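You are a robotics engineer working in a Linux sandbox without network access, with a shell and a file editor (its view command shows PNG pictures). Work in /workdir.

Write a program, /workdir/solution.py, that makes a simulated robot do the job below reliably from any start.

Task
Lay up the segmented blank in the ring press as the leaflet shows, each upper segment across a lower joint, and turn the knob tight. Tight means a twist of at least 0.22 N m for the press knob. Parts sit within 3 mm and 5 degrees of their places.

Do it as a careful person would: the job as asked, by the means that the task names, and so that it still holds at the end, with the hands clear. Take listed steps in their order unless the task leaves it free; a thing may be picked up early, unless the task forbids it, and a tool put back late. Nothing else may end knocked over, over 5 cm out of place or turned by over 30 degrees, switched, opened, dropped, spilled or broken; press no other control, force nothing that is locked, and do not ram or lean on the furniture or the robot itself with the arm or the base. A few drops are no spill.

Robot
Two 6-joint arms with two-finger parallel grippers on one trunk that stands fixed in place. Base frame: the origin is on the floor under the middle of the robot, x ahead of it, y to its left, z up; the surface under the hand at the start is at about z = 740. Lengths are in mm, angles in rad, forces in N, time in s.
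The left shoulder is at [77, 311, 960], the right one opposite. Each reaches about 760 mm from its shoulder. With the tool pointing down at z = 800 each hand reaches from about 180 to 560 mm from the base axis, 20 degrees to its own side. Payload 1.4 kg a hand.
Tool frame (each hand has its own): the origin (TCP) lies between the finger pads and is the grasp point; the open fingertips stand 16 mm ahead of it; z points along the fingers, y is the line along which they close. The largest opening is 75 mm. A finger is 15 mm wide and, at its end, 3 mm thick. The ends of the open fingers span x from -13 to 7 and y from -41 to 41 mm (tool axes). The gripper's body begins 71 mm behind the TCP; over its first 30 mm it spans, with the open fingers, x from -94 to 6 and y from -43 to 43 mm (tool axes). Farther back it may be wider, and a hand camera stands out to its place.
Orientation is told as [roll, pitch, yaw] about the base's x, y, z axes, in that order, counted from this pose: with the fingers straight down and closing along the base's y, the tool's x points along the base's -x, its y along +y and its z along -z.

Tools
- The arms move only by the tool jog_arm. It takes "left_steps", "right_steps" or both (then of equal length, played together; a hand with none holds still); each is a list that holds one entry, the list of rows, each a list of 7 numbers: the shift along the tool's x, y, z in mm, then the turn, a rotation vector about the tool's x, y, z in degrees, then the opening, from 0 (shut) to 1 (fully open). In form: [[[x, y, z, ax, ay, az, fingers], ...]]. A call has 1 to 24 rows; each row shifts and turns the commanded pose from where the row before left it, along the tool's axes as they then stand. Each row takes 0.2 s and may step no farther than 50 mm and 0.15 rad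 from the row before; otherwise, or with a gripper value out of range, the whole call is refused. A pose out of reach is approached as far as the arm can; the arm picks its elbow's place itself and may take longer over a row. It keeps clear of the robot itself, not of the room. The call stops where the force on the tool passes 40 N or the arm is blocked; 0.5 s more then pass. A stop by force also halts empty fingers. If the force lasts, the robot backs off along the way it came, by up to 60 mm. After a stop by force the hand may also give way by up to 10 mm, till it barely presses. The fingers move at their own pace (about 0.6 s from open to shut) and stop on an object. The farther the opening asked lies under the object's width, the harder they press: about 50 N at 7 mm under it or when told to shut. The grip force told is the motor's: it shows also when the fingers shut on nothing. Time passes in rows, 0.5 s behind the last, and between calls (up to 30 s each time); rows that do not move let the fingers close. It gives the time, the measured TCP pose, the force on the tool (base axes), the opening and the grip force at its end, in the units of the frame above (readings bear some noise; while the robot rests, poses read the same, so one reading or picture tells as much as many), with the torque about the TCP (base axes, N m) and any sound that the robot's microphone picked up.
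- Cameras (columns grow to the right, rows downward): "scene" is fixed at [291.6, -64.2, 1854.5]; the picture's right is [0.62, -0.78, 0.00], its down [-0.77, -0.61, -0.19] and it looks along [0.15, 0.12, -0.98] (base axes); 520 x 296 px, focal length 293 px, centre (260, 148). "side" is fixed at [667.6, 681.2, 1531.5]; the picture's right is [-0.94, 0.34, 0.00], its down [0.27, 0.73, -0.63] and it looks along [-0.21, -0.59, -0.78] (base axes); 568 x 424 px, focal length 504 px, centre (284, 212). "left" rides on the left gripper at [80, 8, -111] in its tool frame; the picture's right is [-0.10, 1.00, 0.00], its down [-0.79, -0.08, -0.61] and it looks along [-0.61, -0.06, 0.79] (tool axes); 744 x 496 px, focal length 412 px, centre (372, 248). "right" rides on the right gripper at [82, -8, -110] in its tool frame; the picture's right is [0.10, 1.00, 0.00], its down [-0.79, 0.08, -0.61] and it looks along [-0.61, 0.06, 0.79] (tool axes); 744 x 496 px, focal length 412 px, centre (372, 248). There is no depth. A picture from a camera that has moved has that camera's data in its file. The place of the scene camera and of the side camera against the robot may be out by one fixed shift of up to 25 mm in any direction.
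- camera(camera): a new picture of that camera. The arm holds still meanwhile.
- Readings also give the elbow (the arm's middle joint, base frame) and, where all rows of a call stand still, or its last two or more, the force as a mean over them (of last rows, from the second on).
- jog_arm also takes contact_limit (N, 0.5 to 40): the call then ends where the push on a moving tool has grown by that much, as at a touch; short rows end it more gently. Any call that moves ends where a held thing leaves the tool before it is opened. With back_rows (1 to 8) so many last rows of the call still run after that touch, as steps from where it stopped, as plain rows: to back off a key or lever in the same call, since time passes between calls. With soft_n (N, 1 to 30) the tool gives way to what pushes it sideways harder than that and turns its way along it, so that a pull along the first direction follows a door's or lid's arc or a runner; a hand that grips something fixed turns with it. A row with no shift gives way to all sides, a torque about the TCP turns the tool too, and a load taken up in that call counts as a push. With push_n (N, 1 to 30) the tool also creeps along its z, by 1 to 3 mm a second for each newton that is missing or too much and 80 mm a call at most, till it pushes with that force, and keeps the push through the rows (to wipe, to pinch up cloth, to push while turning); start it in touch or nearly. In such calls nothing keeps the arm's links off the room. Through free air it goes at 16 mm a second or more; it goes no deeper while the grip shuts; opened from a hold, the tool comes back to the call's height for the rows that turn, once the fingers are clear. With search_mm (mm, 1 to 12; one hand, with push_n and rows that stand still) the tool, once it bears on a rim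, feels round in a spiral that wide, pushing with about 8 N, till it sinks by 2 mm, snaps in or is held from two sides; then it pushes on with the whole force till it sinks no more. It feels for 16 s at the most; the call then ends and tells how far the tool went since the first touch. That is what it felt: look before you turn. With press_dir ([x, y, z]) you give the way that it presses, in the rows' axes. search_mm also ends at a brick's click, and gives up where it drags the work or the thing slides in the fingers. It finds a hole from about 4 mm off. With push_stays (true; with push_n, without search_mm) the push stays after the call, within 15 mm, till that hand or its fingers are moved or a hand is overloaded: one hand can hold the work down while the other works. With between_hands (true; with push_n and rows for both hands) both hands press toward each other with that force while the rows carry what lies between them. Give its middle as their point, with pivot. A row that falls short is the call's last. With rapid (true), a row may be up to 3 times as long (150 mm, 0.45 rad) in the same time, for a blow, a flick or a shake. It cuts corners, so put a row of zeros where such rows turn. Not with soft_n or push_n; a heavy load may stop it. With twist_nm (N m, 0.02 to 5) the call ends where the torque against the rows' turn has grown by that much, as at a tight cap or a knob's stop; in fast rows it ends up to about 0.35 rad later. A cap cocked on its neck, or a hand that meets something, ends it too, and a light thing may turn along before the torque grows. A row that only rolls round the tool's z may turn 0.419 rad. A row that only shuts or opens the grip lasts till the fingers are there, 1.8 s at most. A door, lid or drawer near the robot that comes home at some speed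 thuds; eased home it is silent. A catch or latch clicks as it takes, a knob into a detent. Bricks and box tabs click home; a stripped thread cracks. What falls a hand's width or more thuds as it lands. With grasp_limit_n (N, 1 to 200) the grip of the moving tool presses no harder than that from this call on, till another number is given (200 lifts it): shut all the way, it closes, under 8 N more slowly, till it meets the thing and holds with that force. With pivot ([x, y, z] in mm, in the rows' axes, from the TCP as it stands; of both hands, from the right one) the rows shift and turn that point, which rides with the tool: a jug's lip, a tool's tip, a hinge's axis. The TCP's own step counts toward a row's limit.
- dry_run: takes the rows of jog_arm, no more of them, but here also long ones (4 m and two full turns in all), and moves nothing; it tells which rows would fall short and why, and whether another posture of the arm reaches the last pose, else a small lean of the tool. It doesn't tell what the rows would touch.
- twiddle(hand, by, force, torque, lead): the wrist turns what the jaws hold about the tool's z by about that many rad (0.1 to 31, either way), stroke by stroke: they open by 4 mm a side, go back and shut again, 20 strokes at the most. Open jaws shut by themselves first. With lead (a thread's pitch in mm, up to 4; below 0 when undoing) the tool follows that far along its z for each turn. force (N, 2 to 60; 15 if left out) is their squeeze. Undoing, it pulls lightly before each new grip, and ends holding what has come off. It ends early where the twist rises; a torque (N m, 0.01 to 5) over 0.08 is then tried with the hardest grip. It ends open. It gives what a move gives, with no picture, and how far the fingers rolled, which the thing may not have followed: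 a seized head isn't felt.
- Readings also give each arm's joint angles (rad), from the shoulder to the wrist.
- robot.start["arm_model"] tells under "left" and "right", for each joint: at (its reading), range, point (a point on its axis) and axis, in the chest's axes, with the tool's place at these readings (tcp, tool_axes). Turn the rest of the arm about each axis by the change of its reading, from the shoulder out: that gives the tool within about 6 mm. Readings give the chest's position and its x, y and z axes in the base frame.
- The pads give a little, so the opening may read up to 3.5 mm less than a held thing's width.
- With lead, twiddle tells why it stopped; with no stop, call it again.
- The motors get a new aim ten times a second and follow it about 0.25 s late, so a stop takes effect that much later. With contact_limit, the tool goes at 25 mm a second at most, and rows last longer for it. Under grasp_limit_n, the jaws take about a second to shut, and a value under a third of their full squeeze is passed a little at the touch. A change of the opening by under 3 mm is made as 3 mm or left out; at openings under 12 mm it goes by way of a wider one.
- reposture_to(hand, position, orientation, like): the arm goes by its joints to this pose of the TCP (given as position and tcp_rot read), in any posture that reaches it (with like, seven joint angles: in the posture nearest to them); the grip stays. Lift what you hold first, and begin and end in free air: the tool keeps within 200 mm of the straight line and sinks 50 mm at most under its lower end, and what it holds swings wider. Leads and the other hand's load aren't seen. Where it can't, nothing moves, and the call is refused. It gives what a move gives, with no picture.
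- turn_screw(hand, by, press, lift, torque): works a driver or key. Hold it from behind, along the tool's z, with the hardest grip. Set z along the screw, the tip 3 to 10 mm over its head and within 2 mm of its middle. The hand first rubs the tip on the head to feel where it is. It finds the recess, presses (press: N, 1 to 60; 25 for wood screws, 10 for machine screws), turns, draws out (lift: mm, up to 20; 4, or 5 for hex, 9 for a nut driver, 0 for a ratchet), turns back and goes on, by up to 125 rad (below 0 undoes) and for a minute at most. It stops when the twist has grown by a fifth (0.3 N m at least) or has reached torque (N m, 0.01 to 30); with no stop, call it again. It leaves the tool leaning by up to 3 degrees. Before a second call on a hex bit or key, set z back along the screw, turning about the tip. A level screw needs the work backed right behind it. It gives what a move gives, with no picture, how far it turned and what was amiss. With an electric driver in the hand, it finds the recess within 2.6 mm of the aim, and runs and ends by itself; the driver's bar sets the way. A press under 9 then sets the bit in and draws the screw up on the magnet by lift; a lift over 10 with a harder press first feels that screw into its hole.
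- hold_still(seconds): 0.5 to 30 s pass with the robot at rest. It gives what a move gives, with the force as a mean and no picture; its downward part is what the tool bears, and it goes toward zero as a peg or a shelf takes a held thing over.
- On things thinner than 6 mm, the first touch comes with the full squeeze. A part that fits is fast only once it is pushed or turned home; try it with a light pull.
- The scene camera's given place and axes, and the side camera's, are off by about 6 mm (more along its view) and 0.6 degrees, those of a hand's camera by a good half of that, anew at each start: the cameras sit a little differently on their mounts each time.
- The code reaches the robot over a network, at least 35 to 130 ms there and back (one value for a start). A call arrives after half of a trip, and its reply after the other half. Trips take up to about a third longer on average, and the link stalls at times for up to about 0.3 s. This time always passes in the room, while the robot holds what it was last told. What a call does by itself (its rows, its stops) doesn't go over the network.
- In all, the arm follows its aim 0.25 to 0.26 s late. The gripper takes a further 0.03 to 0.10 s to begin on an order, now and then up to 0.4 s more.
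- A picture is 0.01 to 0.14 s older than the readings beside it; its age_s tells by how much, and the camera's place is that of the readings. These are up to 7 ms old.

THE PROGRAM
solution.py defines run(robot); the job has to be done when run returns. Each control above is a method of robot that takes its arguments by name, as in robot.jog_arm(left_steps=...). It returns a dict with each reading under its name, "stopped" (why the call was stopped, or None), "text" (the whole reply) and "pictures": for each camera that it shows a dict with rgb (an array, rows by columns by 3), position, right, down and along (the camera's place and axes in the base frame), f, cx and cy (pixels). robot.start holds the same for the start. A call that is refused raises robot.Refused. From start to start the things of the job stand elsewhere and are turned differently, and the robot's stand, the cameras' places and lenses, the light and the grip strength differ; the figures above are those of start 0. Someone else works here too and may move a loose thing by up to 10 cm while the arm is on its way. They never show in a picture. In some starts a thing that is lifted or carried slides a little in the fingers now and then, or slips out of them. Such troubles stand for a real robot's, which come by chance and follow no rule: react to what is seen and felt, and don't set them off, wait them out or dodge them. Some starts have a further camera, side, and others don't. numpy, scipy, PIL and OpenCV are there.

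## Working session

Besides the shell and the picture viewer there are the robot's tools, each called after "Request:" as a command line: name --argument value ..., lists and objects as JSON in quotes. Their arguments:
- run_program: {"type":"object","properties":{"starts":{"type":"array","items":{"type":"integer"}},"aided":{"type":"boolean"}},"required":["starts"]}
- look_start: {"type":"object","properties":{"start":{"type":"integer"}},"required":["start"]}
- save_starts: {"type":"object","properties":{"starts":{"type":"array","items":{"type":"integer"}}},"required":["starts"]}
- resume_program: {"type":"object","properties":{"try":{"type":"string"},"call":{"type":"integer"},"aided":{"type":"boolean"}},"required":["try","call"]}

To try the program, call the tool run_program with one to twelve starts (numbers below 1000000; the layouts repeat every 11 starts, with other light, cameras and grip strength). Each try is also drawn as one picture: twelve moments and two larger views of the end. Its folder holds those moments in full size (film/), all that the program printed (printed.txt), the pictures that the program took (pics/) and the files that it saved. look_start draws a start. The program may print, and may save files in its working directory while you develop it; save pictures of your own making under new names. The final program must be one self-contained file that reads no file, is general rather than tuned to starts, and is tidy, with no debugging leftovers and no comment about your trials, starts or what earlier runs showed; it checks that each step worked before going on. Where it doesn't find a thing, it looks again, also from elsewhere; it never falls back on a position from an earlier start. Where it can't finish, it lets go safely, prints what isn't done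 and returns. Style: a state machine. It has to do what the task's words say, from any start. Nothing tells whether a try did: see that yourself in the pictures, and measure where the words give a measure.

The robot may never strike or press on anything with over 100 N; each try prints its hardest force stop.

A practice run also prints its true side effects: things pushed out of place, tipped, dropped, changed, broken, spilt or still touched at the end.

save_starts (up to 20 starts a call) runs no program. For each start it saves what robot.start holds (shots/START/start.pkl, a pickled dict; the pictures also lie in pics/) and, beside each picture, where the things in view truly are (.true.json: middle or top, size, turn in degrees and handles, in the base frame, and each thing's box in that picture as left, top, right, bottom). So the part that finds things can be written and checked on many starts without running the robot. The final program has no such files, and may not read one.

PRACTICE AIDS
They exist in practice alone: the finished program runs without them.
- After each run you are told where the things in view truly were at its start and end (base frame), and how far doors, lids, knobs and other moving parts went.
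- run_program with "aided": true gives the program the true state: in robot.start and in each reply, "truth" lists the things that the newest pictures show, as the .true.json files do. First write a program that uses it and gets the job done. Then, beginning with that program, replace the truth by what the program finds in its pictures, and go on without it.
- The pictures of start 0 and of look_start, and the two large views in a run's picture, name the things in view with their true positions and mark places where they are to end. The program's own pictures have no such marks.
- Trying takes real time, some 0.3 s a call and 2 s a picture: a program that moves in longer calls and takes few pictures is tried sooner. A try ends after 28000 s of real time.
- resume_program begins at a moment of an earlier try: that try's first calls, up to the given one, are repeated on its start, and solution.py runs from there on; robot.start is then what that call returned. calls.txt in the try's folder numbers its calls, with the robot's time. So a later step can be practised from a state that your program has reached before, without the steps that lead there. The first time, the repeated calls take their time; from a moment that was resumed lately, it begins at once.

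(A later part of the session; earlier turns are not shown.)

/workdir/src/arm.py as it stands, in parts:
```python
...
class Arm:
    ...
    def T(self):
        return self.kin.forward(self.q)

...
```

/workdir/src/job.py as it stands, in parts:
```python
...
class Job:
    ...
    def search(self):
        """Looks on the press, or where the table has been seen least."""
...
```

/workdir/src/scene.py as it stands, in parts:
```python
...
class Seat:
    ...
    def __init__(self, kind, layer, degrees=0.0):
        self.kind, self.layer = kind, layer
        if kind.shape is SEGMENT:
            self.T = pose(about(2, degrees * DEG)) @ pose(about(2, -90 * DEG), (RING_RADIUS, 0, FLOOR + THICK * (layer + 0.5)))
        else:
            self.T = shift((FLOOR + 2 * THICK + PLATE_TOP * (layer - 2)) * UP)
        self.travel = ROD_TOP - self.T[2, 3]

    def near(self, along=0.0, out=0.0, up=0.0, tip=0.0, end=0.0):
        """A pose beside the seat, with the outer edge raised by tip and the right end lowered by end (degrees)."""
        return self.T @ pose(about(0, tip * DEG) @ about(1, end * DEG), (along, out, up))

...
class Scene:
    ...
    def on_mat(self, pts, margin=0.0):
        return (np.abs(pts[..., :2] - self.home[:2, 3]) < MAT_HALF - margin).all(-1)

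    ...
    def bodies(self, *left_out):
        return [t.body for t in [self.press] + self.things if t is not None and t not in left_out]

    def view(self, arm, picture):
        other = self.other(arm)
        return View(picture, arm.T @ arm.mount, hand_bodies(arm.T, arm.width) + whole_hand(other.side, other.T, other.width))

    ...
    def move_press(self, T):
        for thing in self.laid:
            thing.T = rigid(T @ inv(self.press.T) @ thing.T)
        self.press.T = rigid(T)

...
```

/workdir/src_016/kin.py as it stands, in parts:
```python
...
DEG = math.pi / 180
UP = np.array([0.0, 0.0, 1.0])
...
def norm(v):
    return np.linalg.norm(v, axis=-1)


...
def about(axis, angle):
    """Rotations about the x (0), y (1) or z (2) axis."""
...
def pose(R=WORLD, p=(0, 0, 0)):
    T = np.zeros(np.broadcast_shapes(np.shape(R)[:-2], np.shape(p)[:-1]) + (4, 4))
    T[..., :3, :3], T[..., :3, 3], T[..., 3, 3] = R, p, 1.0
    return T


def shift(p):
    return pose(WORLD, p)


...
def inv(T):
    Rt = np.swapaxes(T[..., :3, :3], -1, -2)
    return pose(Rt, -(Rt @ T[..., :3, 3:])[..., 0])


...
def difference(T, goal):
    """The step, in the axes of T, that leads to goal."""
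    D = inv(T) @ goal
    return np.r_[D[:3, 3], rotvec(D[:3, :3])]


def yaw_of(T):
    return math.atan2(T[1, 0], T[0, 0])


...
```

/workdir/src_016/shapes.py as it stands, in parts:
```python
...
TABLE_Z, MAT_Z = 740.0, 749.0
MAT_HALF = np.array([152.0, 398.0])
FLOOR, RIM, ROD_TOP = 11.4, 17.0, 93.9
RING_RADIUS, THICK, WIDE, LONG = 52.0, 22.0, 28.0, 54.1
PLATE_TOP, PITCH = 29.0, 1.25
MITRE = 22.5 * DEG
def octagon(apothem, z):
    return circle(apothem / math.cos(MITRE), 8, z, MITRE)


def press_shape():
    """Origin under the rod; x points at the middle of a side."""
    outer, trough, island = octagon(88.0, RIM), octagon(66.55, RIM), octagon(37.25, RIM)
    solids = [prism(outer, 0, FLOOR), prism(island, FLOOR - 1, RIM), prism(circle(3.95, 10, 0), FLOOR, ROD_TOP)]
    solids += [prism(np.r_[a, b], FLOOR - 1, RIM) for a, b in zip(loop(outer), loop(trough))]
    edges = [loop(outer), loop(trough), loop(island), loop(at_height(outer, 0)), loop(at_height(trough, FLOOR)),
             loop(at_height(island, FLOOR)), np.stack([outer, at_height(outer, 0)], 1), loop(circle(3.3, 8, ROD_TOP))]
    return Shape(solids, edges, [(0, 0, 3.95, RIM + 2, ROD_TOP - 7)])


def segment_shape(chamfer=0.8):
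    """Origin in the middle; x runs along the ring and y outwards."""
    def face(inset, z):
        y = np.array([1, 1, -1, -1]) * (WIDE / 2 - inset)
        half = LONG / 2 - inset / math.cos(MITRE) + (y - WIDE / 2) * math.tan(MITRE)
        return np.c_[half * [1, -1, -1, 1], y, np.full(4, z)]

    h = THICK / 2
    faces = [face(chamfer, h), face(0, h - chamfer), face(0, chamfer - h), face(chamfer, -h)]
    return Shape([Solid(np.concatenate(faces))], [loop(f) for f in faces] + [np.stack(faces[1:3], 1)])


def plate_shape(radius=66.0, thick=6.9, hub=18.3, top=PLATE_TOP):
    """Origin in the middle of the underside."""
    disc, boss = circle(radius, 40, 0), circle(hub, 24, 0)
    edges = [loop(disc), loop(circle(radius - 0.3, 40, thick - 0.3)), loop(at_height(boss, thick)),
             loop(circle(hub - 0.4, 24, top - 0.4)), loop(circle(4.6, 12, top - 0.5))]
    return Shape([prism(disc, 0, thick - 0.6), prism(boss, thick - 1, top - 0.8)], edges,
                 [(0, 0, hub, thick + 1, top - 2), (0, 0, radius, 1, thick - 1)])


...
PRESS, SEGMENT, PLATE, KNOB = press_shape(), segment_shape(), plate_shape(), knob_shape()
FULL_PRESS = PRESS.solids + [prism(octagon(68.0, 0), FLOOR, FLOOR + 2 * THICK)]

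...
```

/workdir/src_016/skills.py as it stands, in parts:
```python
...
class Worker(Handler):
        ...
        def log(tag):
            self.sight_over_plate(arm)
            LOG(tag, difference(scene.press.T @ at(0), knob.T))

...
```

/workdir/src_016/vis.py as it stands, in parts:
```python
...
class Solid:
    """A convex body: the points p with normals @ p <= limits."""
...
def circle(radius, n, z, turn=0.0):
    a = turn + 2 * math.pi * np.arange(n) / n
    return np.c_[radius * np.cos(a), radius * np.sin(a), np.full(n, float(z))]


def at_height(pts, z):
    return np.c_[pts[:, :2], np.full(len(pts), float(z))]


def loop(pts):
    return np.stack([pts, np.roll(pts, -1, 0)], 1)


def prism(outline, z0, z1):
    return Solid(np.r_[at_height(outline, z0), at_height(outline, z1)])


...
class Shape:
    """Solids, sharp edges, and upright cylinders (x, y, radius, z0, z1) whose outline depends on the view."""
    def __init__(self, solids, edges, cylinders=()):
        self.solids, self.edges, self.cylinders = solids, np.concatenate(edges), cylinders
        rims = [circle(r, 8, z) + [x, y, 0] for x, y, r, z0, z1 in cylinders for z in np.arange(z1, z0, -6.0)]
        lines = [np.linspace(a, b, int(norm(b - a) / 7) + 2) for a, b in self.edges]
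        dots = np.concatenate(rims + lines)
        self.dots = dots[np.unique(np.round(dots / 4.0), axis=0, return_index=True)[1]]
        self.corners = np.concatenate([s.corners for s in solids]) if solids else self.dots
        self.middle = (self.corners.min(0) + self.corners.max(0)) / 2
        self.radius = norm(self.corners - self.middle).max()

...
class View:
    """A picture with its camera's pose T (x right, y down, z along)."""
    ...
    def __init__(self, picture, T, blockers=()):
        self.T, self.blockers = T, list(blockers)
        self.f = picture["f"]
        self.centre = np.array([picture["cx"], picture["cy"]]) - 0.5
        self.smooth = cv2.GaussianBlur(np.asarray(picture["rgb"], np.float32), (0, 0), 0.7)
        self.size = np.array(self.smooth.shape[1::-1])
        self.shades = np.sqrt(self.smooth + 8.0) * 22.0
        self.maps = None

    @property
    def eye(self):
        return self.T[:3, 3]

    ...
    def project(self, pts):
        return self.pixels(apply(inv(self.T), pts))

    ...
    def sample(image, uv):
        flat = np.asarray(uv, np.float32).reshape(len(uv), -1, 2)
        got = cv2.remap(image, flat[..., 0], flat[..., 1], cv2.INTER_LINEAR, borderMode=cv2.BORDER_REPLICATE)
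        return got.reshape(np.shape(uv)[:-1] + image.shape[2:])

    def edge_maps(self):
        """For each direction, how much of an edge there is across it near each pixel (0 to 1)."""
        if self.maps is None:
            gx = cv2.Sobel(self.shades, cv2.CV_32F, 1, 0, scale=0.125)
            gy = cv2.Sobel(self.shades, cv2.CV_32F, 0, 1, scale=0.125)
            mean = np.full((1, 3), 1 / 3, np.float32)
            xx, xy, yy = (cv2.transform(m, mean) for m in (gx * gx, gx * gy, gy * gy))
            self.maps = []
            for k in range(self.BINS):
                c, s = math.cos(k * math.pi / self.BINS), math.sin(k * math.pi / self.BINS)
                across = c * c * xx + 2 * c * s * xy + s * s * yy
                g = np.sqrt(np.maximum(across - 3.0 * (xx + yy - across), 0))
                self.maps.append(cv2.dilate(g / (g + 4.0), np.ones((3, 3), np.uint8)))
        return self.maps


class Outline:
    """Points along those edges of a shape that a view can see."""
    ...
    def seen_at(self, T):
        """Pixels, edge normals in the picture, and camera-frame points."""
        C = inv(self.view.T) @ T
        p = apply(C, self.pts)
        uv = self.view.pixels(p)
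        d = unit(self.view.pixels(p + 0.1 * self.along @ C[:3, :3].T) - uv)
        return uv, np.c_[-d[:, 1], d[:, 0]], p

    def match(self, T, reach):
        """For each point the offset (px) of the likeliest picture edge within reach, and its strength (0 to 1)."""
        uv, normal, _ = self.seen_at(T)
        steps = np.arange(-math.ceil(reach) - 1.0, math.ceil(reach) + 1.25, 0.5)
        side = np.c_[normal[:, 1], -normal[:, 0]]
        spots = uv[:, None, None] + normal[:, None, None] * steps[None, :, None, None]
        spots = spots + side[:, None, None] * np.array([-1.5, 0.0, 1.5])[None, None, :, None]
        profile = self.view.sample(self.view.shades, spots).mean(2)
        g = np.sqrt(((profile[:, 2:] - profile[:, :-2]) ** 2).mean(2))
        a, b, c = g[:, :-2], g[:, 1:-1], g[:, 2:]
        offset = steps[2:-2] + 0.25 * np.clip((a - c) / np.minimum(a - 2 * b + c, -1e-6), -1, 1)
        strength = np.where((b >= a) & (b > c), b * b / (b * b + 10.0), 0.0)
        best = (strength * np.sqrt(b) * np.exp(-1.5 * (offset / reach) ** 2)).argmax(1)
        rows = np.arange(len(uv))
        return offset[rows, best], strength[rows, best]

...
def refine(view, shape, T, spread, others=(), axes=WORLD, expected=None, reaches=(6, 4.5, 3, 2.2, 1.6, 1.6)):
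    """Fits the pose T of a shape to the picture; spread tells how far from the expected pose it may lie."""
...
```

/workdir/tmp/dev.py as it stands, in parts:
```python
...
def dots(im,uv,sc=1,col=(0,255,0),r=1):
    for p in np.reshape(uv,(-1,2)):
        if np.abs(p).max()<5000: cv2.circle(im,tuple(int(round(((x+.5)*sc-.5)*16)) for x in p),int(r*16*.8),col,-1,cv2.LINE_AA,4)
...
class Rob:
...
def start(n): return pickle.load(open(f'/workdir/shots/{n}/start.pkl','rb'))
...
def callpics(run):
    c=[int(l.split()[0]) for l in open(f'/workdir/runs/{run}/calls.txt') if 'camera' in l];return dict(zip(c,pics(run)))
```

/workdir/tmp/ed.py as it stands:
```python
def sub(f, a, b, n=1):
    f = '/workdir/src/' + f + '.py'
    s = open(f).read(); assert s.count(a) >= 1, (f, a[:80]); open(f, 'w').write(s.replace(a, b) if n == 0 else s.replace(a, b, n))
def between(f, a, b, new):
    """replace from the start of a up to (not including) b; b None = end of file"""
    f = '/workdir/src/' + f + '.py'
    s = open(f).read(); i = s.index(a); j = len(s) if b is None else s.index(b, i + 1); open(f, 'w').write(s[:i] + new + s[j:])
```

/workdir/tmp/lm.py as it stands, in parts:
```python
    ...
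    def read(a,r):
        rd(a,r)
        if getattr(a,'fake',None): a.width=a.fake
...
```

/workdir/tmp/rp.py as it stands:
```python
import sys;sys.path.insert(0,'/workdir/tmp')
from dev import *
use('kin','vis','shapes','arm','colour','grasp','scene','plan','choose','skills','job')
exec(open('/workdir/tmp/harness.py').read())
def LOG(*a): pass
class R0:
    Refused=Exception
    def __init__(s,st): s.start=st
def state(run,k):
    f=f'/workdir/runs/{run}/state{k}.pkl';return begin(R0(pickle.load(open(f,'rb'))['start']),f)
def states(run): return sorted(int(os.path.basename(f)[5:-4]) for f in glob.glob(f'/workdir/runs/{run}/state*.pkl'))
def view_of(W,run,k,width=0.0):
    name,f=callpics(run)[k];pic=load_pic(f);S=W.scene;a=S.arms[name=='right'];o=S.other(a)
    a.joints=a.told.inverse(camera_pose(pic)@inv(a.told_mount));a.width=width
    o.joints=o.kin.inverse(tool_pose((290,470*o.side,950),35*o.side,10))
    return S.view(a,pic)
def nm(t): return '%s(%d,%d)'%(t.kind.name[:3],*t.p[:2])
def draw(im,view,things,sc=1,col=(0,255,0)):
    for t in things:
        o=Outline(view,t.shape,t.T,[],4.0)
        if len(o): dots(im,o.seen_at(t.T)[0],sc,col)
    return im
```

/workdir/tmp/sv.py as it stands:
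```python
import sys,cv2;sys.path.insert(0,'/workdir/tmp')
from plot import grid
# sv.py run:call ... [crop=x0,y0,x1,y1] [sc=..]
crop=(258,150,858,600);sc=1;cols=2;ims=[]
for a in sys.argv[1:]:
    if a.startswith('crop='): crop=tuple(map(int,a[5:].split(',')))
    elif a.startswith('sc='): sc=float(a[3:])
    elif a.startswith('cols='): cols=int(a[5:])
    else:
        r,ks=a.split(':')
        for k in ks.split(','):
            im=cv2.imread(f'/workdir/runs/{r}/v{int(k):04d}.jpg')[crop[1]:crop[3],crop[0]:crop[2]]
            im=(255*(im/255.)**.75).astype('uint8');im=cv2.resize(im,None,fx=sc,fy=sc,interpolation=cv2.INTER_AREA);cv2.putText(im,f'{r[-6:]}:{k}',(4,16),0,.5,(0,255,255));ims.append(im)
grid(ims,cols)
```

```bash
cd /workdir; sed -n '/^\[540 /,/^\[615 /p' runs/017_start13/log.txt | grep -vE "fits|laid q|insp |saved|state" | cut -c1-130 | head -70; grep -E "^55[0-6]\b" runs/017_start13/calls.txt | cut -c1-260
```

```text
[540 911s] held q0.70 s0.66 d[ 0.1 -0.   0.3 -0.   0.1 -0.1]
[540 911s] press q0.73 s0.19 d[-0.1 -0.1 -0.4 -0.   0.1  0. ]
[540 911s] hold [ 0.2 -0.  -0.8 -0.3 -0.4 -0.1] 0.38
[540 911s] rel [ 0.2  0.6  3.7 -0.3 -0.4 -0.1]
[542 913s] press q0.70 s0.17 d[ 0.7 -0.7  0.1 -0.1 -0.2 -0.1]
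[542 913s] LAID map 11 [-0.7  0.6  0.5 -0.1 -0.2  0.7] True
[543 915s] pick map [470. 146. 796.] left 5 9
[545 920s] refit q0.65 s1.00 d[ 1.3  1.8 -0.5 -0.4  0.3  0.2]
[547 924s] at grasp [ 2.   1.3  0.7  0.  -0.  -0.2]
[548 925s] width 27.00
[550 927s] held q0.83 s0.73 d[-0.1  0.  -0.9 -0.   0.6  0.6]
[552 932s] held q0.73 s0.72 d[0.  0.  0.1 0.3 0.1 0.1]
[552 932s] press q0.74 s0.23 d[ 0.5  1.   0.1 -0.2  0.1  0.3]
[555 939s] TROUBLE something is in the way of the maple segment
[558 944s] held q0.79 s0.73 d[-0.4  0.3  0.3  0.3 -0.   0.4]
[562 950s] refit q0.73 s1.00 d[-1.4 -0.8  0.5  0.3  0.2  0.7]
[562 950s] STAGED map [513. 273. 761.]
[568 963s] press q0.76 s0.57 d[-0.8  0.9  0.7  0.6  0.5 -0.2]
[568 963s] pick map [535. 122. 796.] left 5 9
[570 968s] refit q0.67 s1.00 d[ 5.3  1.8 -0.   0.5 -0.  -0.4]
[572 971s] refit q0.67 s1.00 d[ 0.5 -0.3 -0.2 -0.3 -0.2 -0.1]
[573 973s] at grasp [ 2.5  0.7 -0.1  0.1  0.3 -0.3]
[574 975s] width 27.00
[576 977s] held q0.78 s0.73 d[-1.2  0.2 -0.1  0.3 -0.   0.5]
[578 978s] held q0.77 s0.73 d[-0.1  0.1  0.1  0.2  0.1  0.2]
[578 978s] press q0.73 s0.22 d[ 0.8 -1.  -0.4 -0.5 -0.6  0.1]
[580 981s] held q0.76 s0.73 d[-0.5  0.2  0.3  0.3  0.1  0.3]
[580 981s] press q0.73 s0.22 d[ 0.2  0.  -0.7 -0.2 -0.1  0.3]
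[580 981s] hold [ 0.7  0.4  4.7  0.6  0.5 -0. ] 2.35
[583 984s] held q0.81 s0.73 d[ 0.6 -0.  -0.5 -0.2  0.  -0.2]
[583 984s] press q0.74 s0.22 d[-0.1 -0.1  0.7  0.1 -0.   0. ]
[583 984s] hold [-0.5 -0.2 -2.7  0.   1.  -0.1] 1.30
[586 986s] held q0.80 s0.73 d[-0.1 -0.   0.1 -0.   0.  -0.1]
[586 986s] press q0.72 s0.24 d[ 0.1  0.3 -0.   0.5  0.  -0.2]
[586 986s] hold [-0.7 -0.1 -1.5 -0.3  0.6  0.5] 0.72
[586 986s] rel [-0.7  0.5  3.  -0.3  0.6  0.5]
[588 987s] press q0.73 s0.20 d[-0.1 -0.4 -0.3 -0.2  0.  -0. ]
[588 987s] LAID map 9 [ 0.8 -2.2  0.4 -0.2  0.3 -1.2] True
[589 990s] TROUBLE the maple segment on the press cannot be grasped
[596 1009s] press q0.78 s0.46 d[ 0.1  1.5 -1.3  0.8  0.3 -0.1]
[599 1020s] SEARCH ['maple segment']
[603 1030s] SEARCH ['maple segment']
[606 1038s] press q0.81 s0.50 d[-0.2  0.4  1.  -0.1 -0.1 -0. ]
[606 1038s] SEARCH []
[606 1038s] TROUBLE the maple segment on the press cannot be grasped
[610 1052s] press q0.71 s0.46 d[-0.  -0.8  0.1 -0.6  0.2 -0.1]
[610 1052s] RAKE map [544.  22. 760.] 1 right [-81. -34.] 45
[613 1076s] refit q0.24 s0.72 d[  6.1 -11.1  10.   -2.5  -1.9  -4.6]
[613 1076s] TROUBLE the maple segment is not where it was
[622 1105s] press q0.82 s0.51 d[-0.5  1.4  0.2  0.5 -0.1  0.2]
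[622 1105s] pick map [507.  50. 798.] left 16 12
[625 1115s] refit q0.70 s1.00 d[ 0.2  2.2 -1.4  0.3 -0.5 -0.4]
[627 1120s] at grasp [ 0.3  0.4 -0.9 -0.3 -0.4  0.1]
[628 1121s] width 27.00
[630 1123s] held q0.84 s0.80 d[-0.2  0.1 -0.2  0.5 -0.2 -0.2]
[632 1125s] held q0.84 s0.80 d[-0.2 -0.1 -0.1 -0.2  0.   0.4]
[632 1125s] press q0.74 s0.19 d[-0.6 -2.9  1.3 -0.7  0.2 -0.4]
[634 1127s] held q0.84 s0.81 d[ 0.2  0.1 -0.  -0.  -0.2 -0.2]
[634 1127s] press q0.69 s0.13 d[ 0.5  0.5 -0.6  0.5 -0.6  0.3]
[634 1127s] hold [-0.5  0.8  4.1  0.1 -1.  -0.5] 2.08
[638 1131s] held q0.84 s0.80 d[-0.   0.1 -0.   0.3 -0.1 -0.3]
[638 1131s] press q0.70 s0.14 d[ 0.2  0.3  0.1  0.2 -0.3  0.1]
[638 1131s] hold [ 1.8 -1.6  0.  -0.6 -1.5 -0.5] 2.22
[641 1133s] held q0.83 s0.80 d[-0.2 -0.2 -0.2 -0.4  0.1  0.5]
[641 1133s] press q0.72 s0.19 d[-0.7 -0.3  0.4 -0.4  0.8 -0.1]
[641 1133s] hold [ 0.6 -0.6  0.  -0.8 -0.2  0.6] 0.67
[641 1133s] rel [ 0.6 -0.   4.5 -0.8 -0.2  0.6]
[643 1134s] press q0.65 s0.14 d[ 0.3  0.2 -0.3  0.4 -0.6  0.1]
[643 1134s] LAID map 12 [-0.4 -1.7  0.5 -0.1 -0.6  0.4] True
[644 1137s] pick map [510. 269. 762.] left 4 10
550 927.1 s camera
551 931.7 s jog_arm
552 931.8 s camera
553 934.3 s jog_arm
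554 936.4 s jog_arm
555 938.6 s jog_arm
556 940.8 s jog_arm
```

```bash
cd /workdir; ls runs/017_start13 | grep -E 'v05(4|5|8)|v06(0|1)' | tr '\n' ' '; python3 tmp/sv.py 017_start13:552,588,606,610 017_start21:989,165 crop=258,100,858,600 cols=3 sc=0.8
```

```text
v0540.jpg v0542.jpg v0545.jpg v0550.jpg v0552.jpg v0558.jpg v0580.jpg v0583.jpg v0586.jpg v0588.jpg v0606.jpg v0610.jpg v0613.jpg 
```

View /workdir/tmp/m.png

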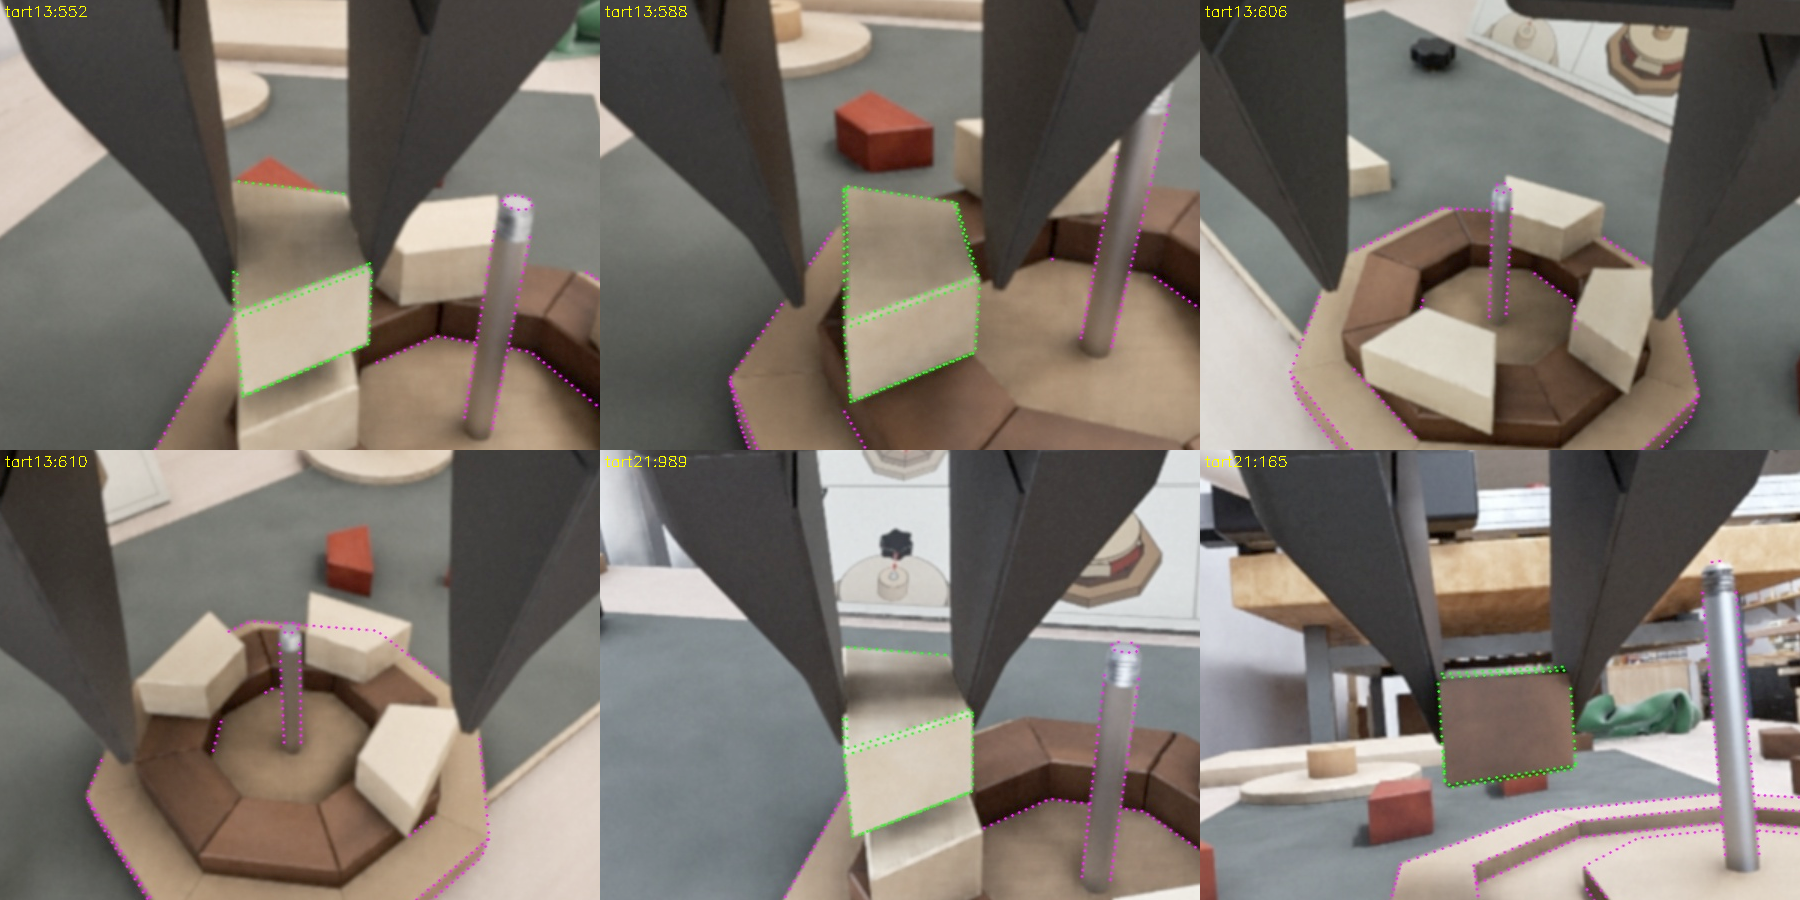

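```bash
cd /workdir; cat tmp/dev.py | head -60; cat > tmp/u2.py <<'E'
from rp import *
import types
def mk(gam):
    def match(self, T, reach):
        uv, normal, _ = self.seen_at(T)
        steps = np.arange(-math.ceil(reach) - 1.0, math.ceil(reach) + 1.25, 0.5)
        side = np.c_[normal[:, 1], -normal[:, 0]]
        spots = uv[:, None, None] + normal[:, None, None] * steps[None, :, None, None]
        spots = spots + side[:, None, None] * np.array([-1.5, 0.0, 1.5])[None, None, :, None]
        profile = self.view.sample(self.view.smooth, spots).mean(2)+8
        level = profile.mean(1,keepdims=True)
        profile = (profile/level)**gam/gam*11*np.sqrt(level)
        g = np.sqrt(((profile[:, 2:] - profile[:, :-2]) ** 2).mean(2))
        a, b, c = g[:, :-2], g[:, 1:-1], g[:, 2:]
        offset = steps[2:-2] + 0.25 * np.clip((a - c) / np.minimum(a - 2 * b + c, -1e-6), -1, 1)
        strength = np.where((b >= a) & (b > c), b * b / (b * b + 10.0), 0.0)
        best = (strength * np.sqrt(b) * np.exp(-1.5 * (offset / reach) ** 2)).argmax(1)
        rows = np.arange(len(uv))
        return offset[rows, best], strength[rows, best]
    return match
cases=[]
for run in ('017_start21','017_start13','017_start17','017_start14'):
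    L=open(f'/workdir/runs/{run}/log.txt').read().split('\n')
    ks=[int(l.split()[0][1:]) for l in L if 'state inspect' in l][:3]
    for k in ks:
        pics=[int(l.split()[0][1:]) for l in L if '] press q' in l and k<int(l.split()[0][1:])<k+9][:2]
        cases.append((run,k,pics))
for gam in (0.5,1.0,1.5,2.2):
    Outline.match=mk(gam);res={}
    for run,k,pics in cases:
        W=state(run,k);S=W.scene;prev=None
        top=max(t.seat.layer for t in S.laid)
        for p in pics:
            v=view_of(W,run,p,75.0)
            f=search(v,PRESS,[S.press.T],15,(12,12,6,1.5,1.5,4),S.bodies(S.press));S.move_press(f.T)
            res.setdefault((run,'press'),[]).append((f.quality,f.T[2,3]-MAT_Z))
            for t in S.laid:
                if t.seat.layer==top:
                    g=search(v,SEGMENT,[S.press.T@t.seat.near(up=u) for u in (0,2)],7,(4,4,4,3,3,3),S.bodies(t))
                    if g.seen>0.7 and g.quality>0.4: res.setdefault((run,t.kind.name[:3]),[]).append((g.quality,difference(S.press.T@t.seat.T,g.T)[2]))
    print(gam)
    for kind in ('press','wal','map'): print('  ',kind,*['q%.2f z%5.1f sd%.1f |'%(np.mean([x[0] for x in r]),np.median([x[1] for x in r]),np.std([x[1] for x in r])) for key,r in res.items() if key[1]==kind])
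E
cd tmp; time python3 u2.py
```

```text
import sys,os,pickle,glob,time,json
sys.path.insert(0,'/workdir/tmp')
from plot import panel,grid
def use(*names):
    g=sys._getframe(1).f_globals
    for n in names: exec(compile(open(f'/workdir/src/{n}.py').read(),f'/workdir/src/{n}.py','exec'),g)
import numpy as np,cv2
np.set_printoptions(precision=2,suppress=True,linewidth=200)
def canvas(pic,sc=1,g=1):
    rgb=pic['rgb'] if isinstance(pic,dict) else pic.smooth
    im=(255*(np.asarray(rgb)[:,:,::-1]/255.)**g).astype(np.uint8)
    return cv2.resize(im,None,fx=sc,fy=sc,interpolation=cv2.INTER_CUBIC)
def dots(im,uv,sc=1,col=(0,255,0),r=1):
    for p in np.reshape(uv,(-1,2)):
        if np.abs(p).max()<5000: cv2.circle(im,tuple(int(round(((x+.5)*sc-.5)*16)) for x in p),int(r*16*.8),col,-1,cv2.LINE_AA,4)
def flip(im): return np.ascontiguousarray(im[::-1,::-1])
class Rob:
    def __init__(s,start): s.start=start
def start(n): return pickle.load(open(f'/workdir/shots/{n}/start.pkl','rb'))
def truth(n):
    th={}
    for f in glob.glob(f'/workdir/shots/{n%11}/pics/*.true.json')+glob.glob(f'/workdir/shots/{n%11+11}/pics/*.true.json'):
        for t in json.load(open(f))['things']: th[(t['name'],round(t['centre'][0]/10),round(t['centre'][1]/10))]=t
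    return list(th.values())
def pics(run):
    out=[]
    for f in sorted(glob.glob(f'/workdir/runs/{run}/pics/*.png'),key=lambda f:int(os.path.basename(f).split('_')[0])):
        b=os.path.basename(f)
        if not b.startswith('000'): out.append((b.split('_')[1][:-4],f))
    return out
def load_pic(f):
    j=json.load(open(f[:-4]+'.json'));j['rgb']=cv2.imread(f)[:,:,::-1].copy();return j
def callpics(run):
    c=[int(l.split()[0]) for l in open(f'/workdir/runs/{run}/calls.txt') if 'camera' in l];return dict(zip(c,pics(run)))
0.5
   press q0.88 z  0.6 sd0.2 | q0.81 z  1.0 sd0.6 | q0.85 z  0.5 sd0.2 | q0.84 z -0.3 sd1.0 |
   wal q0.72 z  1.4 sd1.4 | q0.63 z  1.7 sd1.2 | q0.70 z  1.2 sd1.6 | q0.71 z  2.3 sd1.2 |
   map q0.74 z  2.4 sd0.7 | q0.70 z  2.9 sd0.5 | q0.75 z  2.2 sd0.7 | q0.74 z  2.4 sd0.6 |
1.0
   press q0.89 z  0.3 sd0.3 | q0.83 z  0.6 sd0.6 | q0.86 z  0.3 sd0.2 | q0.86 z -0.5 sd0.9 |
   wal q0.72 z  1.1 sd1.2 | q0.64 z  1.8 sd1.3 | q0.71 z  1.6 sd1.1 | q0.69 z  2.5 sd0.9 |
   map q0.75 z  1.7 sd0.8 | q0.71 z  2.1 sd0.4 | q0.76 z  2.0 sd0.6 | q0.75 z  1.7 sd0.4 |
1.5
   press q0.89 z  0.2 sd0.3 | q0.83 z  0.3 sd0.6 | q0.86 z  0.2 sd0.2 | q0.86 z -0.7 sd0.9 |
   wal q0.71 z  1.0 sd1.3 | q0.63 z  1.5 sd1.1 | q0.71 z  1.1 sd0.6 | q0.70 z  1.8 sd1.4 |
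   map q0.75 z  1.1 sd0.7 | q0.72 z  1.4 sd0.3 | q0.77 z  1.2 sd0.5 | q0.75 z  1.1 sd0.3 |
2.2
   press q0.88 z  0.0 sd0.4 | q0.82 z -0.0 sd0.6 | q0.86 z  0.1 sd0.2 | q0.84 z -0.9 sd0.9 |
   wal q0.69 z  1.5 sd1.2 | q0.62 z  1.4 sd1.4 | q0.69 z  1.2 sd1.5 | q0.68 z  2.2 sd0.7 |
   map q0.75 z  0.6 sd0.6 | q0.72 z  0.7 sd0.2 | q0.77 z  0.6 sd0.3 | q0.75 z  0.4 sd0.2 |
real	0m28.173s
user	0m27.407s
sys	0m0.463s
```

```bash
cd /workdir; cp -r src src_017; cd tmp; cat > ed1.py <<'E'
from ed import *
sub('vis','''        profile = self.view.sample(self.view.shades, spots).mean(2)
''','''        profile = self.view.sample(self.view.smooth, spots).mean(2) + 8.0
        level = profile.mean(1, keepdims=True)
        profile = 5.2 * np.sqrt(level) * (profile / level) ** 2.1  # The lens blurs light, not its code values.
''')
sub('vis','''        self.shades = np.sqrt(self.smooth + 8.0) * 22.0
''','')
sub('vis','''            gx = cv2.Sobel(self.shades, cv2.CV_32F, 1, 0, scale=0.125)
            gy = cv2.Sobel(self.shades, cv2.CV_32F, 0, 1, scale=0.125)
''','''            shades = np.sqrt(self.smooth + 8.0) * 22.0
            gx = cv2.Sobel(shades, cv2.CV_32F, 1, 0, scale=0.125)
            gy = cv2.Sobel(shades, cv2.CV_32F, 0, 1, scale=0.125)
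''')
E
python3 ed1.py; cat > u3.py <<'E'
from rp import *
from scipy.optimize import minimize
def shape(o=88,t=66.55,i=37.25,f=11.4,r=17,top=93.9,rr=3.95,it=17):
    outer, trough, island = octagon(o, r), octagon(t, r), octagon(i, it)
    solids = [prism(outer, 0, f), prism(island, f - 1, it), prism(circle(rr, 10, 0), f, top)]
    solids += [prism(np.r_[a, b], f - 1, r) for a, b in zip(loop(outer), loop(trough))]
    edges = [loop(outer), loop(trough), loop(island), loop(at_height(outer, 0)), loop(at_height(trough, f)),
             loop(at_height(island, f)), np.stack([outer, at_height(outer, 0)], 1), loop(circle(3.3, 8, top))]
    return Shape(solids, edges, [(0, 0, rr, r + 2, top - 7)])
V=[]
for run in ('017_start21','017_start13','017_start17','017_start14'):
    k=states(run)[0];W=state(run,k);S=W.scene
    for p in sorted(callpics(run))[1:13:2]:
        v=view_of(W,run,p,0.0);o=S.bodies(S.press)
        f=search(v,PRESS,[S.press.T],15,(12,12,6,3,3,4),o)
        if f.quality>.7: V.append((v,f.T,o))
print(len(V))
def Q(**k):
    sh=shape(**k);return np.mean([refine(v,sh,T,(12,12,6,3,3,4),o,reaches=(2.2,1.6,1.6,1.6)).quality for v,T,o in V])
P=dict(t=66.55,i=37.25,f=11.4,r=17,it=17,top=93.9,rr=3.95)
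for rep in range(2):
  for n in P:
    d=np.array([-.7,-.35,0,.35,.7])*(.4 if n=='rr' else 1);q=[Q(**{**P,n:P[n]+x}) for x in d];c=np.polyfit(d,q,2);P[n]+=float(np.clip(-c[1]/2/min(c[0],-1e-6),d[0],d[-1]))
  print({k:round(v,2) for k,v in P.items()},Q(**P))
E
time python3 u3.py
```

```text
24
{'t': 66.69, 'i': 37.23, 'f': 11.01, 'r': 17.0, 'it': 16.99, 'top': 93.2, 'rr': 4.02} 0.8700102397340909
{'t': 66.74, 'i': 37.17, 'f': 10.98, 'r': 17.02, 'it': 16.97, 'top': 93.9, 'rr': 4.03} 0.8719599948545937
real	0m37.913s
user	0m37.655s
sys	0m0.392s
```

```bash
cd /workdir/tmp; cat > u4.py <<'E'
import sys
from dev import *
def load(d):
    g={}
    for n in ('kin','vis','shapes','arm','colour','grasp','scene'): exec(open(f'/workdir/{d}/{n}.py').read(),g)
    return g
A,B=load('src_017'),load('src')
D=[]
for n in sorted(int(x) for x in os.listdir('/workdir/shots')):
    st=start(n)
    for name in ('left','right'):
        f=[g['find_mount'](g['Arm'](Rob(st),name),st['pictures'][name]) for g in (A,B)]
        d=A['difference'](f[0].T,f[1].T);d[3:]/=A['DEG'];D.append(np.r_[d,f[0].quality,f[1].quality])
D=np.array(D);print(len(D));print(D[0::2].mean(0),D[0::2].std(0));print(D[1::2].mean(0),D[1::2].std(0));print(np.abs(D).max(0),D.min(0))
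E
python3 u4.py
```

```text
40
[-0.09  0.1  -0.6  -0.13  0.05  0.01  0.9   0.9 ] [0.15 0.07 0.17 0.04 0.06 0.02 0.02 0.02]
[ 0.02  0.1  -0.56 -0.11 -0.01  0.01  0.88  0.88] [0.09 0.15 0.13 0.08 0.04 0.02 0.03 0.03]
[0.39 0.44 0.96 0.24 0.16 0.05 0.93 0.92] [-0.39 -0.14 -0.96 -0.24 -0.07 -0.02  0.83  0.82]
```

```bash
cd /workdir/tmp; cat > u5.py <<'E'
from rp import *
def load(d):
    g={}
    for n in ('kin','vis','shapes','arm','colour','grasp','scene'): exec(open(f'/workdir/{d}/{n}.py').read(),g)
    return g
A=load('src_017')
V=[]
for n in sorted(int(x) for x in os.listdir('/workdir/shots')):
    st=start(n)
    for name in ('left','right'):
        a=A['Arm'](Rob(st),name);V.append((View(st['pictures'][name],A['find_mount'](a,st['pictures'][name]).T),a.width))
M0=np.array([(6.15, 0.37, 17.52), (-6.54, -0.4, 14.95), (-48.37, 2.08, -31.78),(6.19, 2.9, 15.45), (6.54, 7.32, -10.87), (6.85, 22.79, -48.54)])
def sh(M,w):
    marks=M+[0,w/2,0];ends = marks[[(0, 1), (1, 2), (3, 4), (4, 5), (0, 3)], :];ends = ends + (ends[:, ::-1] - ends) * 0.08
    return Shape([], [ends, ends * [1, -1, 1]])
I=np.eye(4);M=M0.copy()
for it in range(3):
    H=np.eye(18)*3;b=3*(M0-M).ravel()
    for v,w in V:
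        s=sh(M,w);o=Outline(v,s,I);off,st=o.match(I,1.6);uv,nr,p=o.seen_at(I);e=s.edges[o.line];t=norm(o.pts-e[:,0])/norm(e[:,1]-e[:,0])
        J=[]
        for k in range(18):
            M2=M.copy();M2.flat[k]+=.01;e2=sh(M2,w).edges[o.line] if False else None
            marks=M2+[0,w/2,0];ends = marks[[(0, 1), (1, 2), (3, 4), (4, 5), (0, 3)], :];ends = ends + (ends[:, ::-1] - ends) * 0.08;e2=np.concatenate([ends,ends*[1,-1,1]])[o.line]
            J.append(((v.project(e2[:,0]+(e2[:,1]-e2[:,0])*t[:,None])-uv)*nr).sum(1)/.01)
        J=np.array(J).T;wt=st/(1+(off/.6)**2)**2;H+=J.T@(J*wt[:,None]);b+=J.T@(wt*off)
    M+=np.linalg.solve(H,b).reshape(6,3)
print(np.round(M,2).tolist())
# segments
S_=[]
for run in ('017_start21','017_start13','017_start17','017_start14'):
    L=open(f'/workdir/runs/{run}/log.txt').read().split('\n')
    for k in [int(l.split()[0][1:]) for l in L if 'state inspect' in l][1:3]:
        W=state(run,k);S=W.scene
        for p in [int(l.split()[0][1:]) for l in L if '] press q' in l and k<int(l.split()[0][1:])<k+9][:2]:
            v=view_of(W,run,p,75.0);f=search(v,PRESS,[S.press.T],15,(12,12,6,1.5,1.5,4),S.bodies(S.press));S.move_press(f.T)
            for t in S.laid:
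                if t.seat.layer==1:
                    g=search(v,SEGMENT,[S.press.T@t.seat.near(up=-.4)],7,(4,4,.02,.02,.02,3),S.bodies(t),S.press.T[:3,:3])
                    if g.quality>.55: S_.append((v,g.T,S.bodies(t),S.press.T[:3,:3]))
print(len(S_))
def Q(W=28,L=54.1,c=.8):
    global WIDE,LONG
    WIDE,LONG=W,L;s=segment_shape(c);return np.mean([refine(v,s,T,(4,4,.02,.02,.02,3),o,ax,reaches=(2.2,1.6,1.6,1.6)).quality for v,T,o,ax in S_])
P=dict(W=28,L=54.1,c=.8)
for rep in range(2):
  for n in P:
    d=np.array([-.4,-.2,0,.2,.4]);q=[Q(**{**P,n:max(P[n]+x,.1)}) for x in d];c=np.polyfit(d,q,2);P[n]+=float(np.clip(-c[1]/2/min(c[0],-1e-6),d[0],d[-1]))
  print({k:round(v,2) for k,v in P.items()},Q(**P))
E
time python3 u5.py
```

```text
[[5.71, 0.27, 17.76], [-6.98, -0.47, 14.82], [-48.45, 1.98, -31.71], [6.55, 2.66, 15.92], [6.59, 7.37, -10.69], [6.86, 22.89, -48.5]]
63
{'W': 28.0, 'L': 54.1, 'c': 0.4} 0.7360326068130829
{'W': 28.0, 'L': 54.1, 'c': 0.0} 0.8088010171657399
real	0m20.230s
user	0m19.816s
sys	0m0.584s
```

```bash
cd /workdir/tmp; cat > u6.py <<'E'
from rp import *
def seg(W=28,L=54.1,H=22,c=0):
    def face(inset, z):
        y = np.array([1, 1, -1, -1]) * (W / 2 - inset)
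        half = L / 2 - inset / math.cos(MITRE) + (y - W / 2) * math.tan(MITRE)
        return np.c_[half * [1, -1, -1, 1], y, np.full(4, z)]
    h=H-11
    if c==0:
        faces=[face(0,h),face(0,-11)];return Shape([Solid(np.concatenate(faces))], [loop(f) for f in faces] + [np.stack(faces, 1)])
    faces = [face(c, h), face(0, h - c), face(0, c - 11), face(c, -11)]
    return Shape([Solid(np.concatenate(faces))], [loop(f) for f in faces] + [np.stack(faces[1:3], 1)])
S_={}
for run in ('017_start21','017_start13','017_start17','017_start14'):
    L=open(f'/workdir/runs/{run}/log.txt').read().split('\n')
    for k in [int(l.split()[0][1:]) for l in L if 'state inspect' in l][0:3]:
        W=state(run,k);S=W.scene;top=max(t.seat.layer for t in S.laid)
        for p in [int(l.split()[0][1:]) for l in L if '] press q' in l and k<int(l.split()[0][1:])<k+9][:2]:
            v=view_of(W,run,p,75.0);f=search(v,PRESS,[S.press.T],15,(12,12,6,1.5,1.5,4),S.bodies(S.press));S.move_press(f.T)
            for t in S.things:
                if t.shape is not SEGMENT: continue
                if t.seat and t.seat.layer==top: g=search(v,seg(),[S.press.T@t.seat.near(up=-.4)],7,(4,4,.02,.02,.02,3),S.bodies(t),S.press.T[:3,:3])
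                elif t.seat is None and S.on_mat(t.p,30) and norm(t.p-v.eye)<380:
                    T=inv(S.press.T)@t.T;g=search(v,seg(),[S.press.T@pose(about(2,yaw_of(T)),(*T[:2,3],11))],10,(8,8,.02,.02,.02,5),S.bodies(t),S.press.T[:3,:3])
                else: continue
                if g.quality>.55 and g.seen>.6: S_.setdefault((t.kind.name[:3],bool(t.seat)),[]).append((v,g.T,S.bodies(t),S.press.T[:3,:3]))
for key,C in S_.items():
    C=C[:24]
    def Q(**k):
        s=seg(**k);return np.mean([refine(v,s,T,(4,4,.02,.02,.02,3),o,ax,reaches=(2.2,1.6,1.6,1.6)).quality for v,T,o,ax in C])
    P=dict(W=28,L=54.1,H=22)
    for rep in range(2):
      for n in P:
        d=np.array([-.5,-.25,0,.25,.5]);q=[Q(**{**P,n:max(P[n]+x,.1)}) for x in d];c=np.polyfit(d,q,2);P[n]+=float(np.clip(-c[1]/2/min(c[0],-1e-6),d[0],d[-1]))
    print(key,len(C),{k:round(v,2) for k,v in P.items()},round(Q(**P),3),[round(Q(c=c),3) for c in (0,.2,.4,.8)])
E
time python3 u6.py
```

```text
('pad', False) 11 {'W': 27.74, 'L': 54.09, 'H': 21.0} 0.866 [np.float64(0.71), np.float64(0.757), np.float64(0.793), np.float64(0.794)]
('wal', True) 5 {'W': 28.0, 'L': 54.77, 'H': 22.69} 0.712 [np.float64(0.677), np.float64(0.665), np.float64(0.623), np.float64(0.602)]
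('map', False) 3 {'W': 27.7, 'L': 53.86, 'H': 21.0} 0.847 [np.float64(0.685), np.float64(0.711), np.float64(0.722), np.float64(0.735)]
('map', True) 24 {'W': 27.87, 'L': 54.32, 'H': 21.0} 0.847 [np.float64(0.8), np.float64(0.794), np.float64(0.731), np.float64(0.671)]
real	0m16.437s
user	0m16.237s
sys	0m0.339s
```

```bash
cd /workdir/tmp; python3 - <<'E'
s=open('u6.py').read()
s=s[:s.index('for key,C in S_.items():')]+'''
for key in (('pad',False),('map',False),('map',True)):
  C=S_[key][:11]
  for c in (0,.5,.9):
    def Q(z=0,**k):
        s=seg(c=c,**k);return np.mean([refine(v,s,T@shift((0,0,z)),(4,4,.02,.02,.02,3),o,ax,reaches=(2.2,1.6,1.6,1.6)).quality for v,T,o,ax in C])
    P=dict(H=21.5,z=0,W=28,L=54.1)
    for rep in range(4):
      for n in P:
        d=np.array([-.5,-.25,0,.25,.5]);q=[Q(**{**P,n:P[n]+x}) for x in d];cc=np.polyfit(d,q,2);P[n]+=float(np.clip(-cc[1]/2/min(cc[0],-1e-6),d[0],d[-1]))
    print(key,len(C),c,{k:round(v,2) for k,v in P.items()},round(Q(**P),3))
'''
open('u7.py','w').write(s)
E
time python3 u7.py; python3 - <<'E'
import json,glob
t=json.load(open(glob.glob('/workdir/shots/1/pics/*scene*.true.json')[0]))
print([ (x['name'],x['centre'],x.get('size')) for x in t['things']][:5])
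E
```

```text
('pad', False) 11 0 {'H': 20.77, 'z': 0.39, 'W': 28.02, 'L': 54.34} 0.892
('pad', False) 11 0.5 {'H': 21.59, 'z': 0.71, 'W': 27.94, 'L': 54.26} 0.817
('pad', False) 11 0.9 {'H': 22.43, 'z': 0.01, 'W': 27.96, 'L': 54.14} 0.8
('map', False) 3 0 {'H': 20.47, 'z': 0.6, 'W': 27.97, 'L': 54.24} 0.877
('map', False) 3 0.5 {'H': 21.19, 'z': -0.41, 'W': 28.26, 'L': 54.73} 0.794
('map', False) 3 0.9 {'H': 22.02, 'z': 0.8, 'W': 27.85, 'L': 54.06} 0.739
('map', True) 11 0 {'H': 20.42, 'z': 1.36, 'W': 27.94, 'L': 54.24} 0.887
('map', True) 11 0.5 {'H': 21.26, 'z': 1.77, 'W': 27.98, 'L': 54.19} 0.758
('map', True) 11 0.9 {'H': 22.03, 'z': 1.0, 'W': 28.0, 'L': 54.3} 0.729
[('ring press', [570.0, -40.0, 796.0], [176.0, 176.0, 94.0]), ('walnut segment', [455.0, 92.0, 760.0], [54.0, 28.0, 22.0]), ('walnut segment', [346.0, -60.0, 751.0], [54.0, 28.0, 22.0]), ('walnut segment', [345.0, 334.0, 751.0], [54.0, 28.0, 22.0]), ('walnut segment', [446.0, 357.0, 760.0], [54.0, 28.0, 22.0])]
real	0m52.770s
user	0m52.571s
sys	0m0.356s
```

```bash
cd /workdir/tmp; cat off.py; cat > ed1.py <<'E'
from ed import *
between('shapes','def segment_shape','def plate_shape','''def segment_shape(bevel=0.7):
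    """Origin in the middle; x runs along the ring and y outwards."""
    def face(inset, z):
        y = np.array([1, 1, -1, -1]) * (WIDE / 2 - inset)
        half = LONG / 2 - inset / math.cos(MITRE) + (y - WIDE / 2) * math.tan(MITRE)
        return np.c_[half * [1, -1, -1, 1], y, np.full(4, z)]

    h = THICK / 2
    faces = [face(3.0, h), face(0, h - bevel), face(0, bevel - h), face(3.0, -h)]
    return Shape([Solid(np.concatenate(faces))], [loop(faces[1]), loop(faces[2]), np.stack(faces[1:3], 1)])


''')
sub('shapes','FLOOR, RIM, ROD_TOP = 11.4, 17.0, 93.9','FLOOR, RIM, ROD_TOP = 11.0, 17.0, 94.0')
sub('shapes','52.0, 22.0, 28.0, 54.1','52.0, 22.0, 28.0, 54.25')
sub('shapes','octagon(66.55, RIM), octagon(37.25, RIM)','octagon(66.75, RIM), octagon(37.25, RIM)')
sub('shapes','circle(3.95, 10, 0)','circle(4.0, 10, 0)')
sub('shapes','(0, 0, 3.95, RIM','(0, 0, 4.0, RIM')
sub('shapes','''[(6.15, 0.37, 17.52), (-6.54, -0.4, 14.95), (-48.37, 2.08, -31.78),
                      (6.19, 2.9, 15.45), (6.54, 7.32, -10.87), (6.85, 22.79, -48.54)]''','''[(5.71, 0.27, 17.76), (-6.98, -0.47, 14.82), (-48.45, 1.98, -31.71),
                      (6.55, 2.66, 15.92), (6.59, 7.37, -10.69), (6.86, 22.89, -48.5)]''')
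sub('vis','''        dots = np.concatenate(rims + lines)
''','''        dots = np.concatenate([s.corners for s in solids] + rims + lines)
''')
sub('scene','''        if kind.shape is SEGMENT:
            self.T = pose(about(2, degrees * DEG)) @ pose(about(2, -90 * DEG), (RING_RADIUS, 0, FLOOR + THICK * (layer + 0.5)))
        else:
            self.T = shift((FLOOR + 2 * THICK + PLATE_TOP * (layer - 2)) * UP)
''','''        if kind.shape is SEGMENT:
            self.T = pose(about(2, degrees * DEG)) @ pose(about(2, -90 * DEG), (RING_RADIUS, 0, BED + THICK * (layer + 0.5)))
        else:
            self.T = shift((BED + 2 * THICK + PLATE_TOP * (layer - 2)) * UP)
''')
sub('shapes','FLOOR, RIM, ROD_TOP = 11.0, 17.0, 94.0','FLOOR, BED, RIM, ROD_TOP = 11.0, 11.7, 17.0, 94.0')
sub('shapes','FLOOR, FLOOR + 2 * THICK)]','FLOOR, BED + 2 * THICK)]')
E
python3 ed1.py; python3 u4.py; python3 -c "
from rp import *
print(len(SEGMENT.dots),SEGMENT.dots[:,2].min(),SEGMENT.dots[:,2].max(),len(KNOB.dots),len(PLATE.dots))"; ls *.py | tr '\n' ' '
```

```text
import sys;sys.path.insert(0,'/workdir/tmp')
from dev import *
use('kin','vis','shapes','arm','colour','grasp','scene','plan','choose','skills')
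def LOG(*a): pass
def survey(n):
    f=f'/workdir/tmp/scene{n}.pkl';L=pickle.load(open(f'/workdir/runs/012_start{n}/log.pkl','rb'));off,P=pickle.load(open(f'/workdir/tmp/off{n}.pkl','rb'))
    S=Scene(Rob(start(n)));A={a.name:a for a in S.arms}
    for a,o,m in zip(S.arms,off,L['mount']): a.set_errors(o);a.mount=m
    S.press=Thing(RING_PRESS,P);S.given=P;S.home=P if n!=2 else shift((-27,14,0))@P
    if os.path.exists(f):
        K={k.name:k for k in PARTS};S.things=[Thing(K[k],T,t) for k,T,t in pickle.load(open(f,'rb'))];return S
    for l in L['survey']:
        for a,j,w in zip(S.arms,l['joints'],l['w']): a.joints,a.width=j,w
        S.take_stock(S.view(A[l['arm']],l['pic']))
    pickle.dump([(t.kind.name,t.T,t.trust) for t in S.things],open(f,'wb'));return S
def nm(t): return '%s(%d,%d)'%(t.kind.name[:3],*t.p[:2])
40
[-0.05  0.01 -0.07 -0.01  0.02  0.    0.9   0.91] [0.16 0.08 0.16 0.04 0.06 0.02 0.02 0.02]
[ 0.03 -0.01 -0.03 -0.   -0.    0.03  0.88  0.89] [0.1  0.15 0.13 0.07 0.04 0.02 0.03 0.03]
[0.32 0.34 0.37 0.13 0.13 0.05 0.93 0.93] [-0.32 -0.27 -0.37 -0.11 -0.08 -0.03  0.83  0.84]
62 -11.0 11.0 196 268
a3.py b1.py b10.py b11.py b12.py b13.py b2.py b3.py b4.py b5.py b6.py b7.py b8.py b9.py c1.py c2.py dev.py e1.py e10.py e11.py e12.py e13.py e2.py e3.py e4.py e5.py e6.py e7.py e8.py e9.py ed.py ed1.py f1.py f2.py g1.py harness.py k0.py k1.py k2.py kin_old.py lm.py mock.py mont.py off.py p1.py p2.py p3.py plot.py q1.py q2.py q3.py q4.py q5.py q6.py q7.py q8.py r1.py r2.py rp.py s1.py s2.py show.py sv.py t1.py u1.py u2.py u3.py u4.py u5.py u6.py u7.py v1.py v2.py v3.py v4.py v5.py x1.py x2.py 
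```

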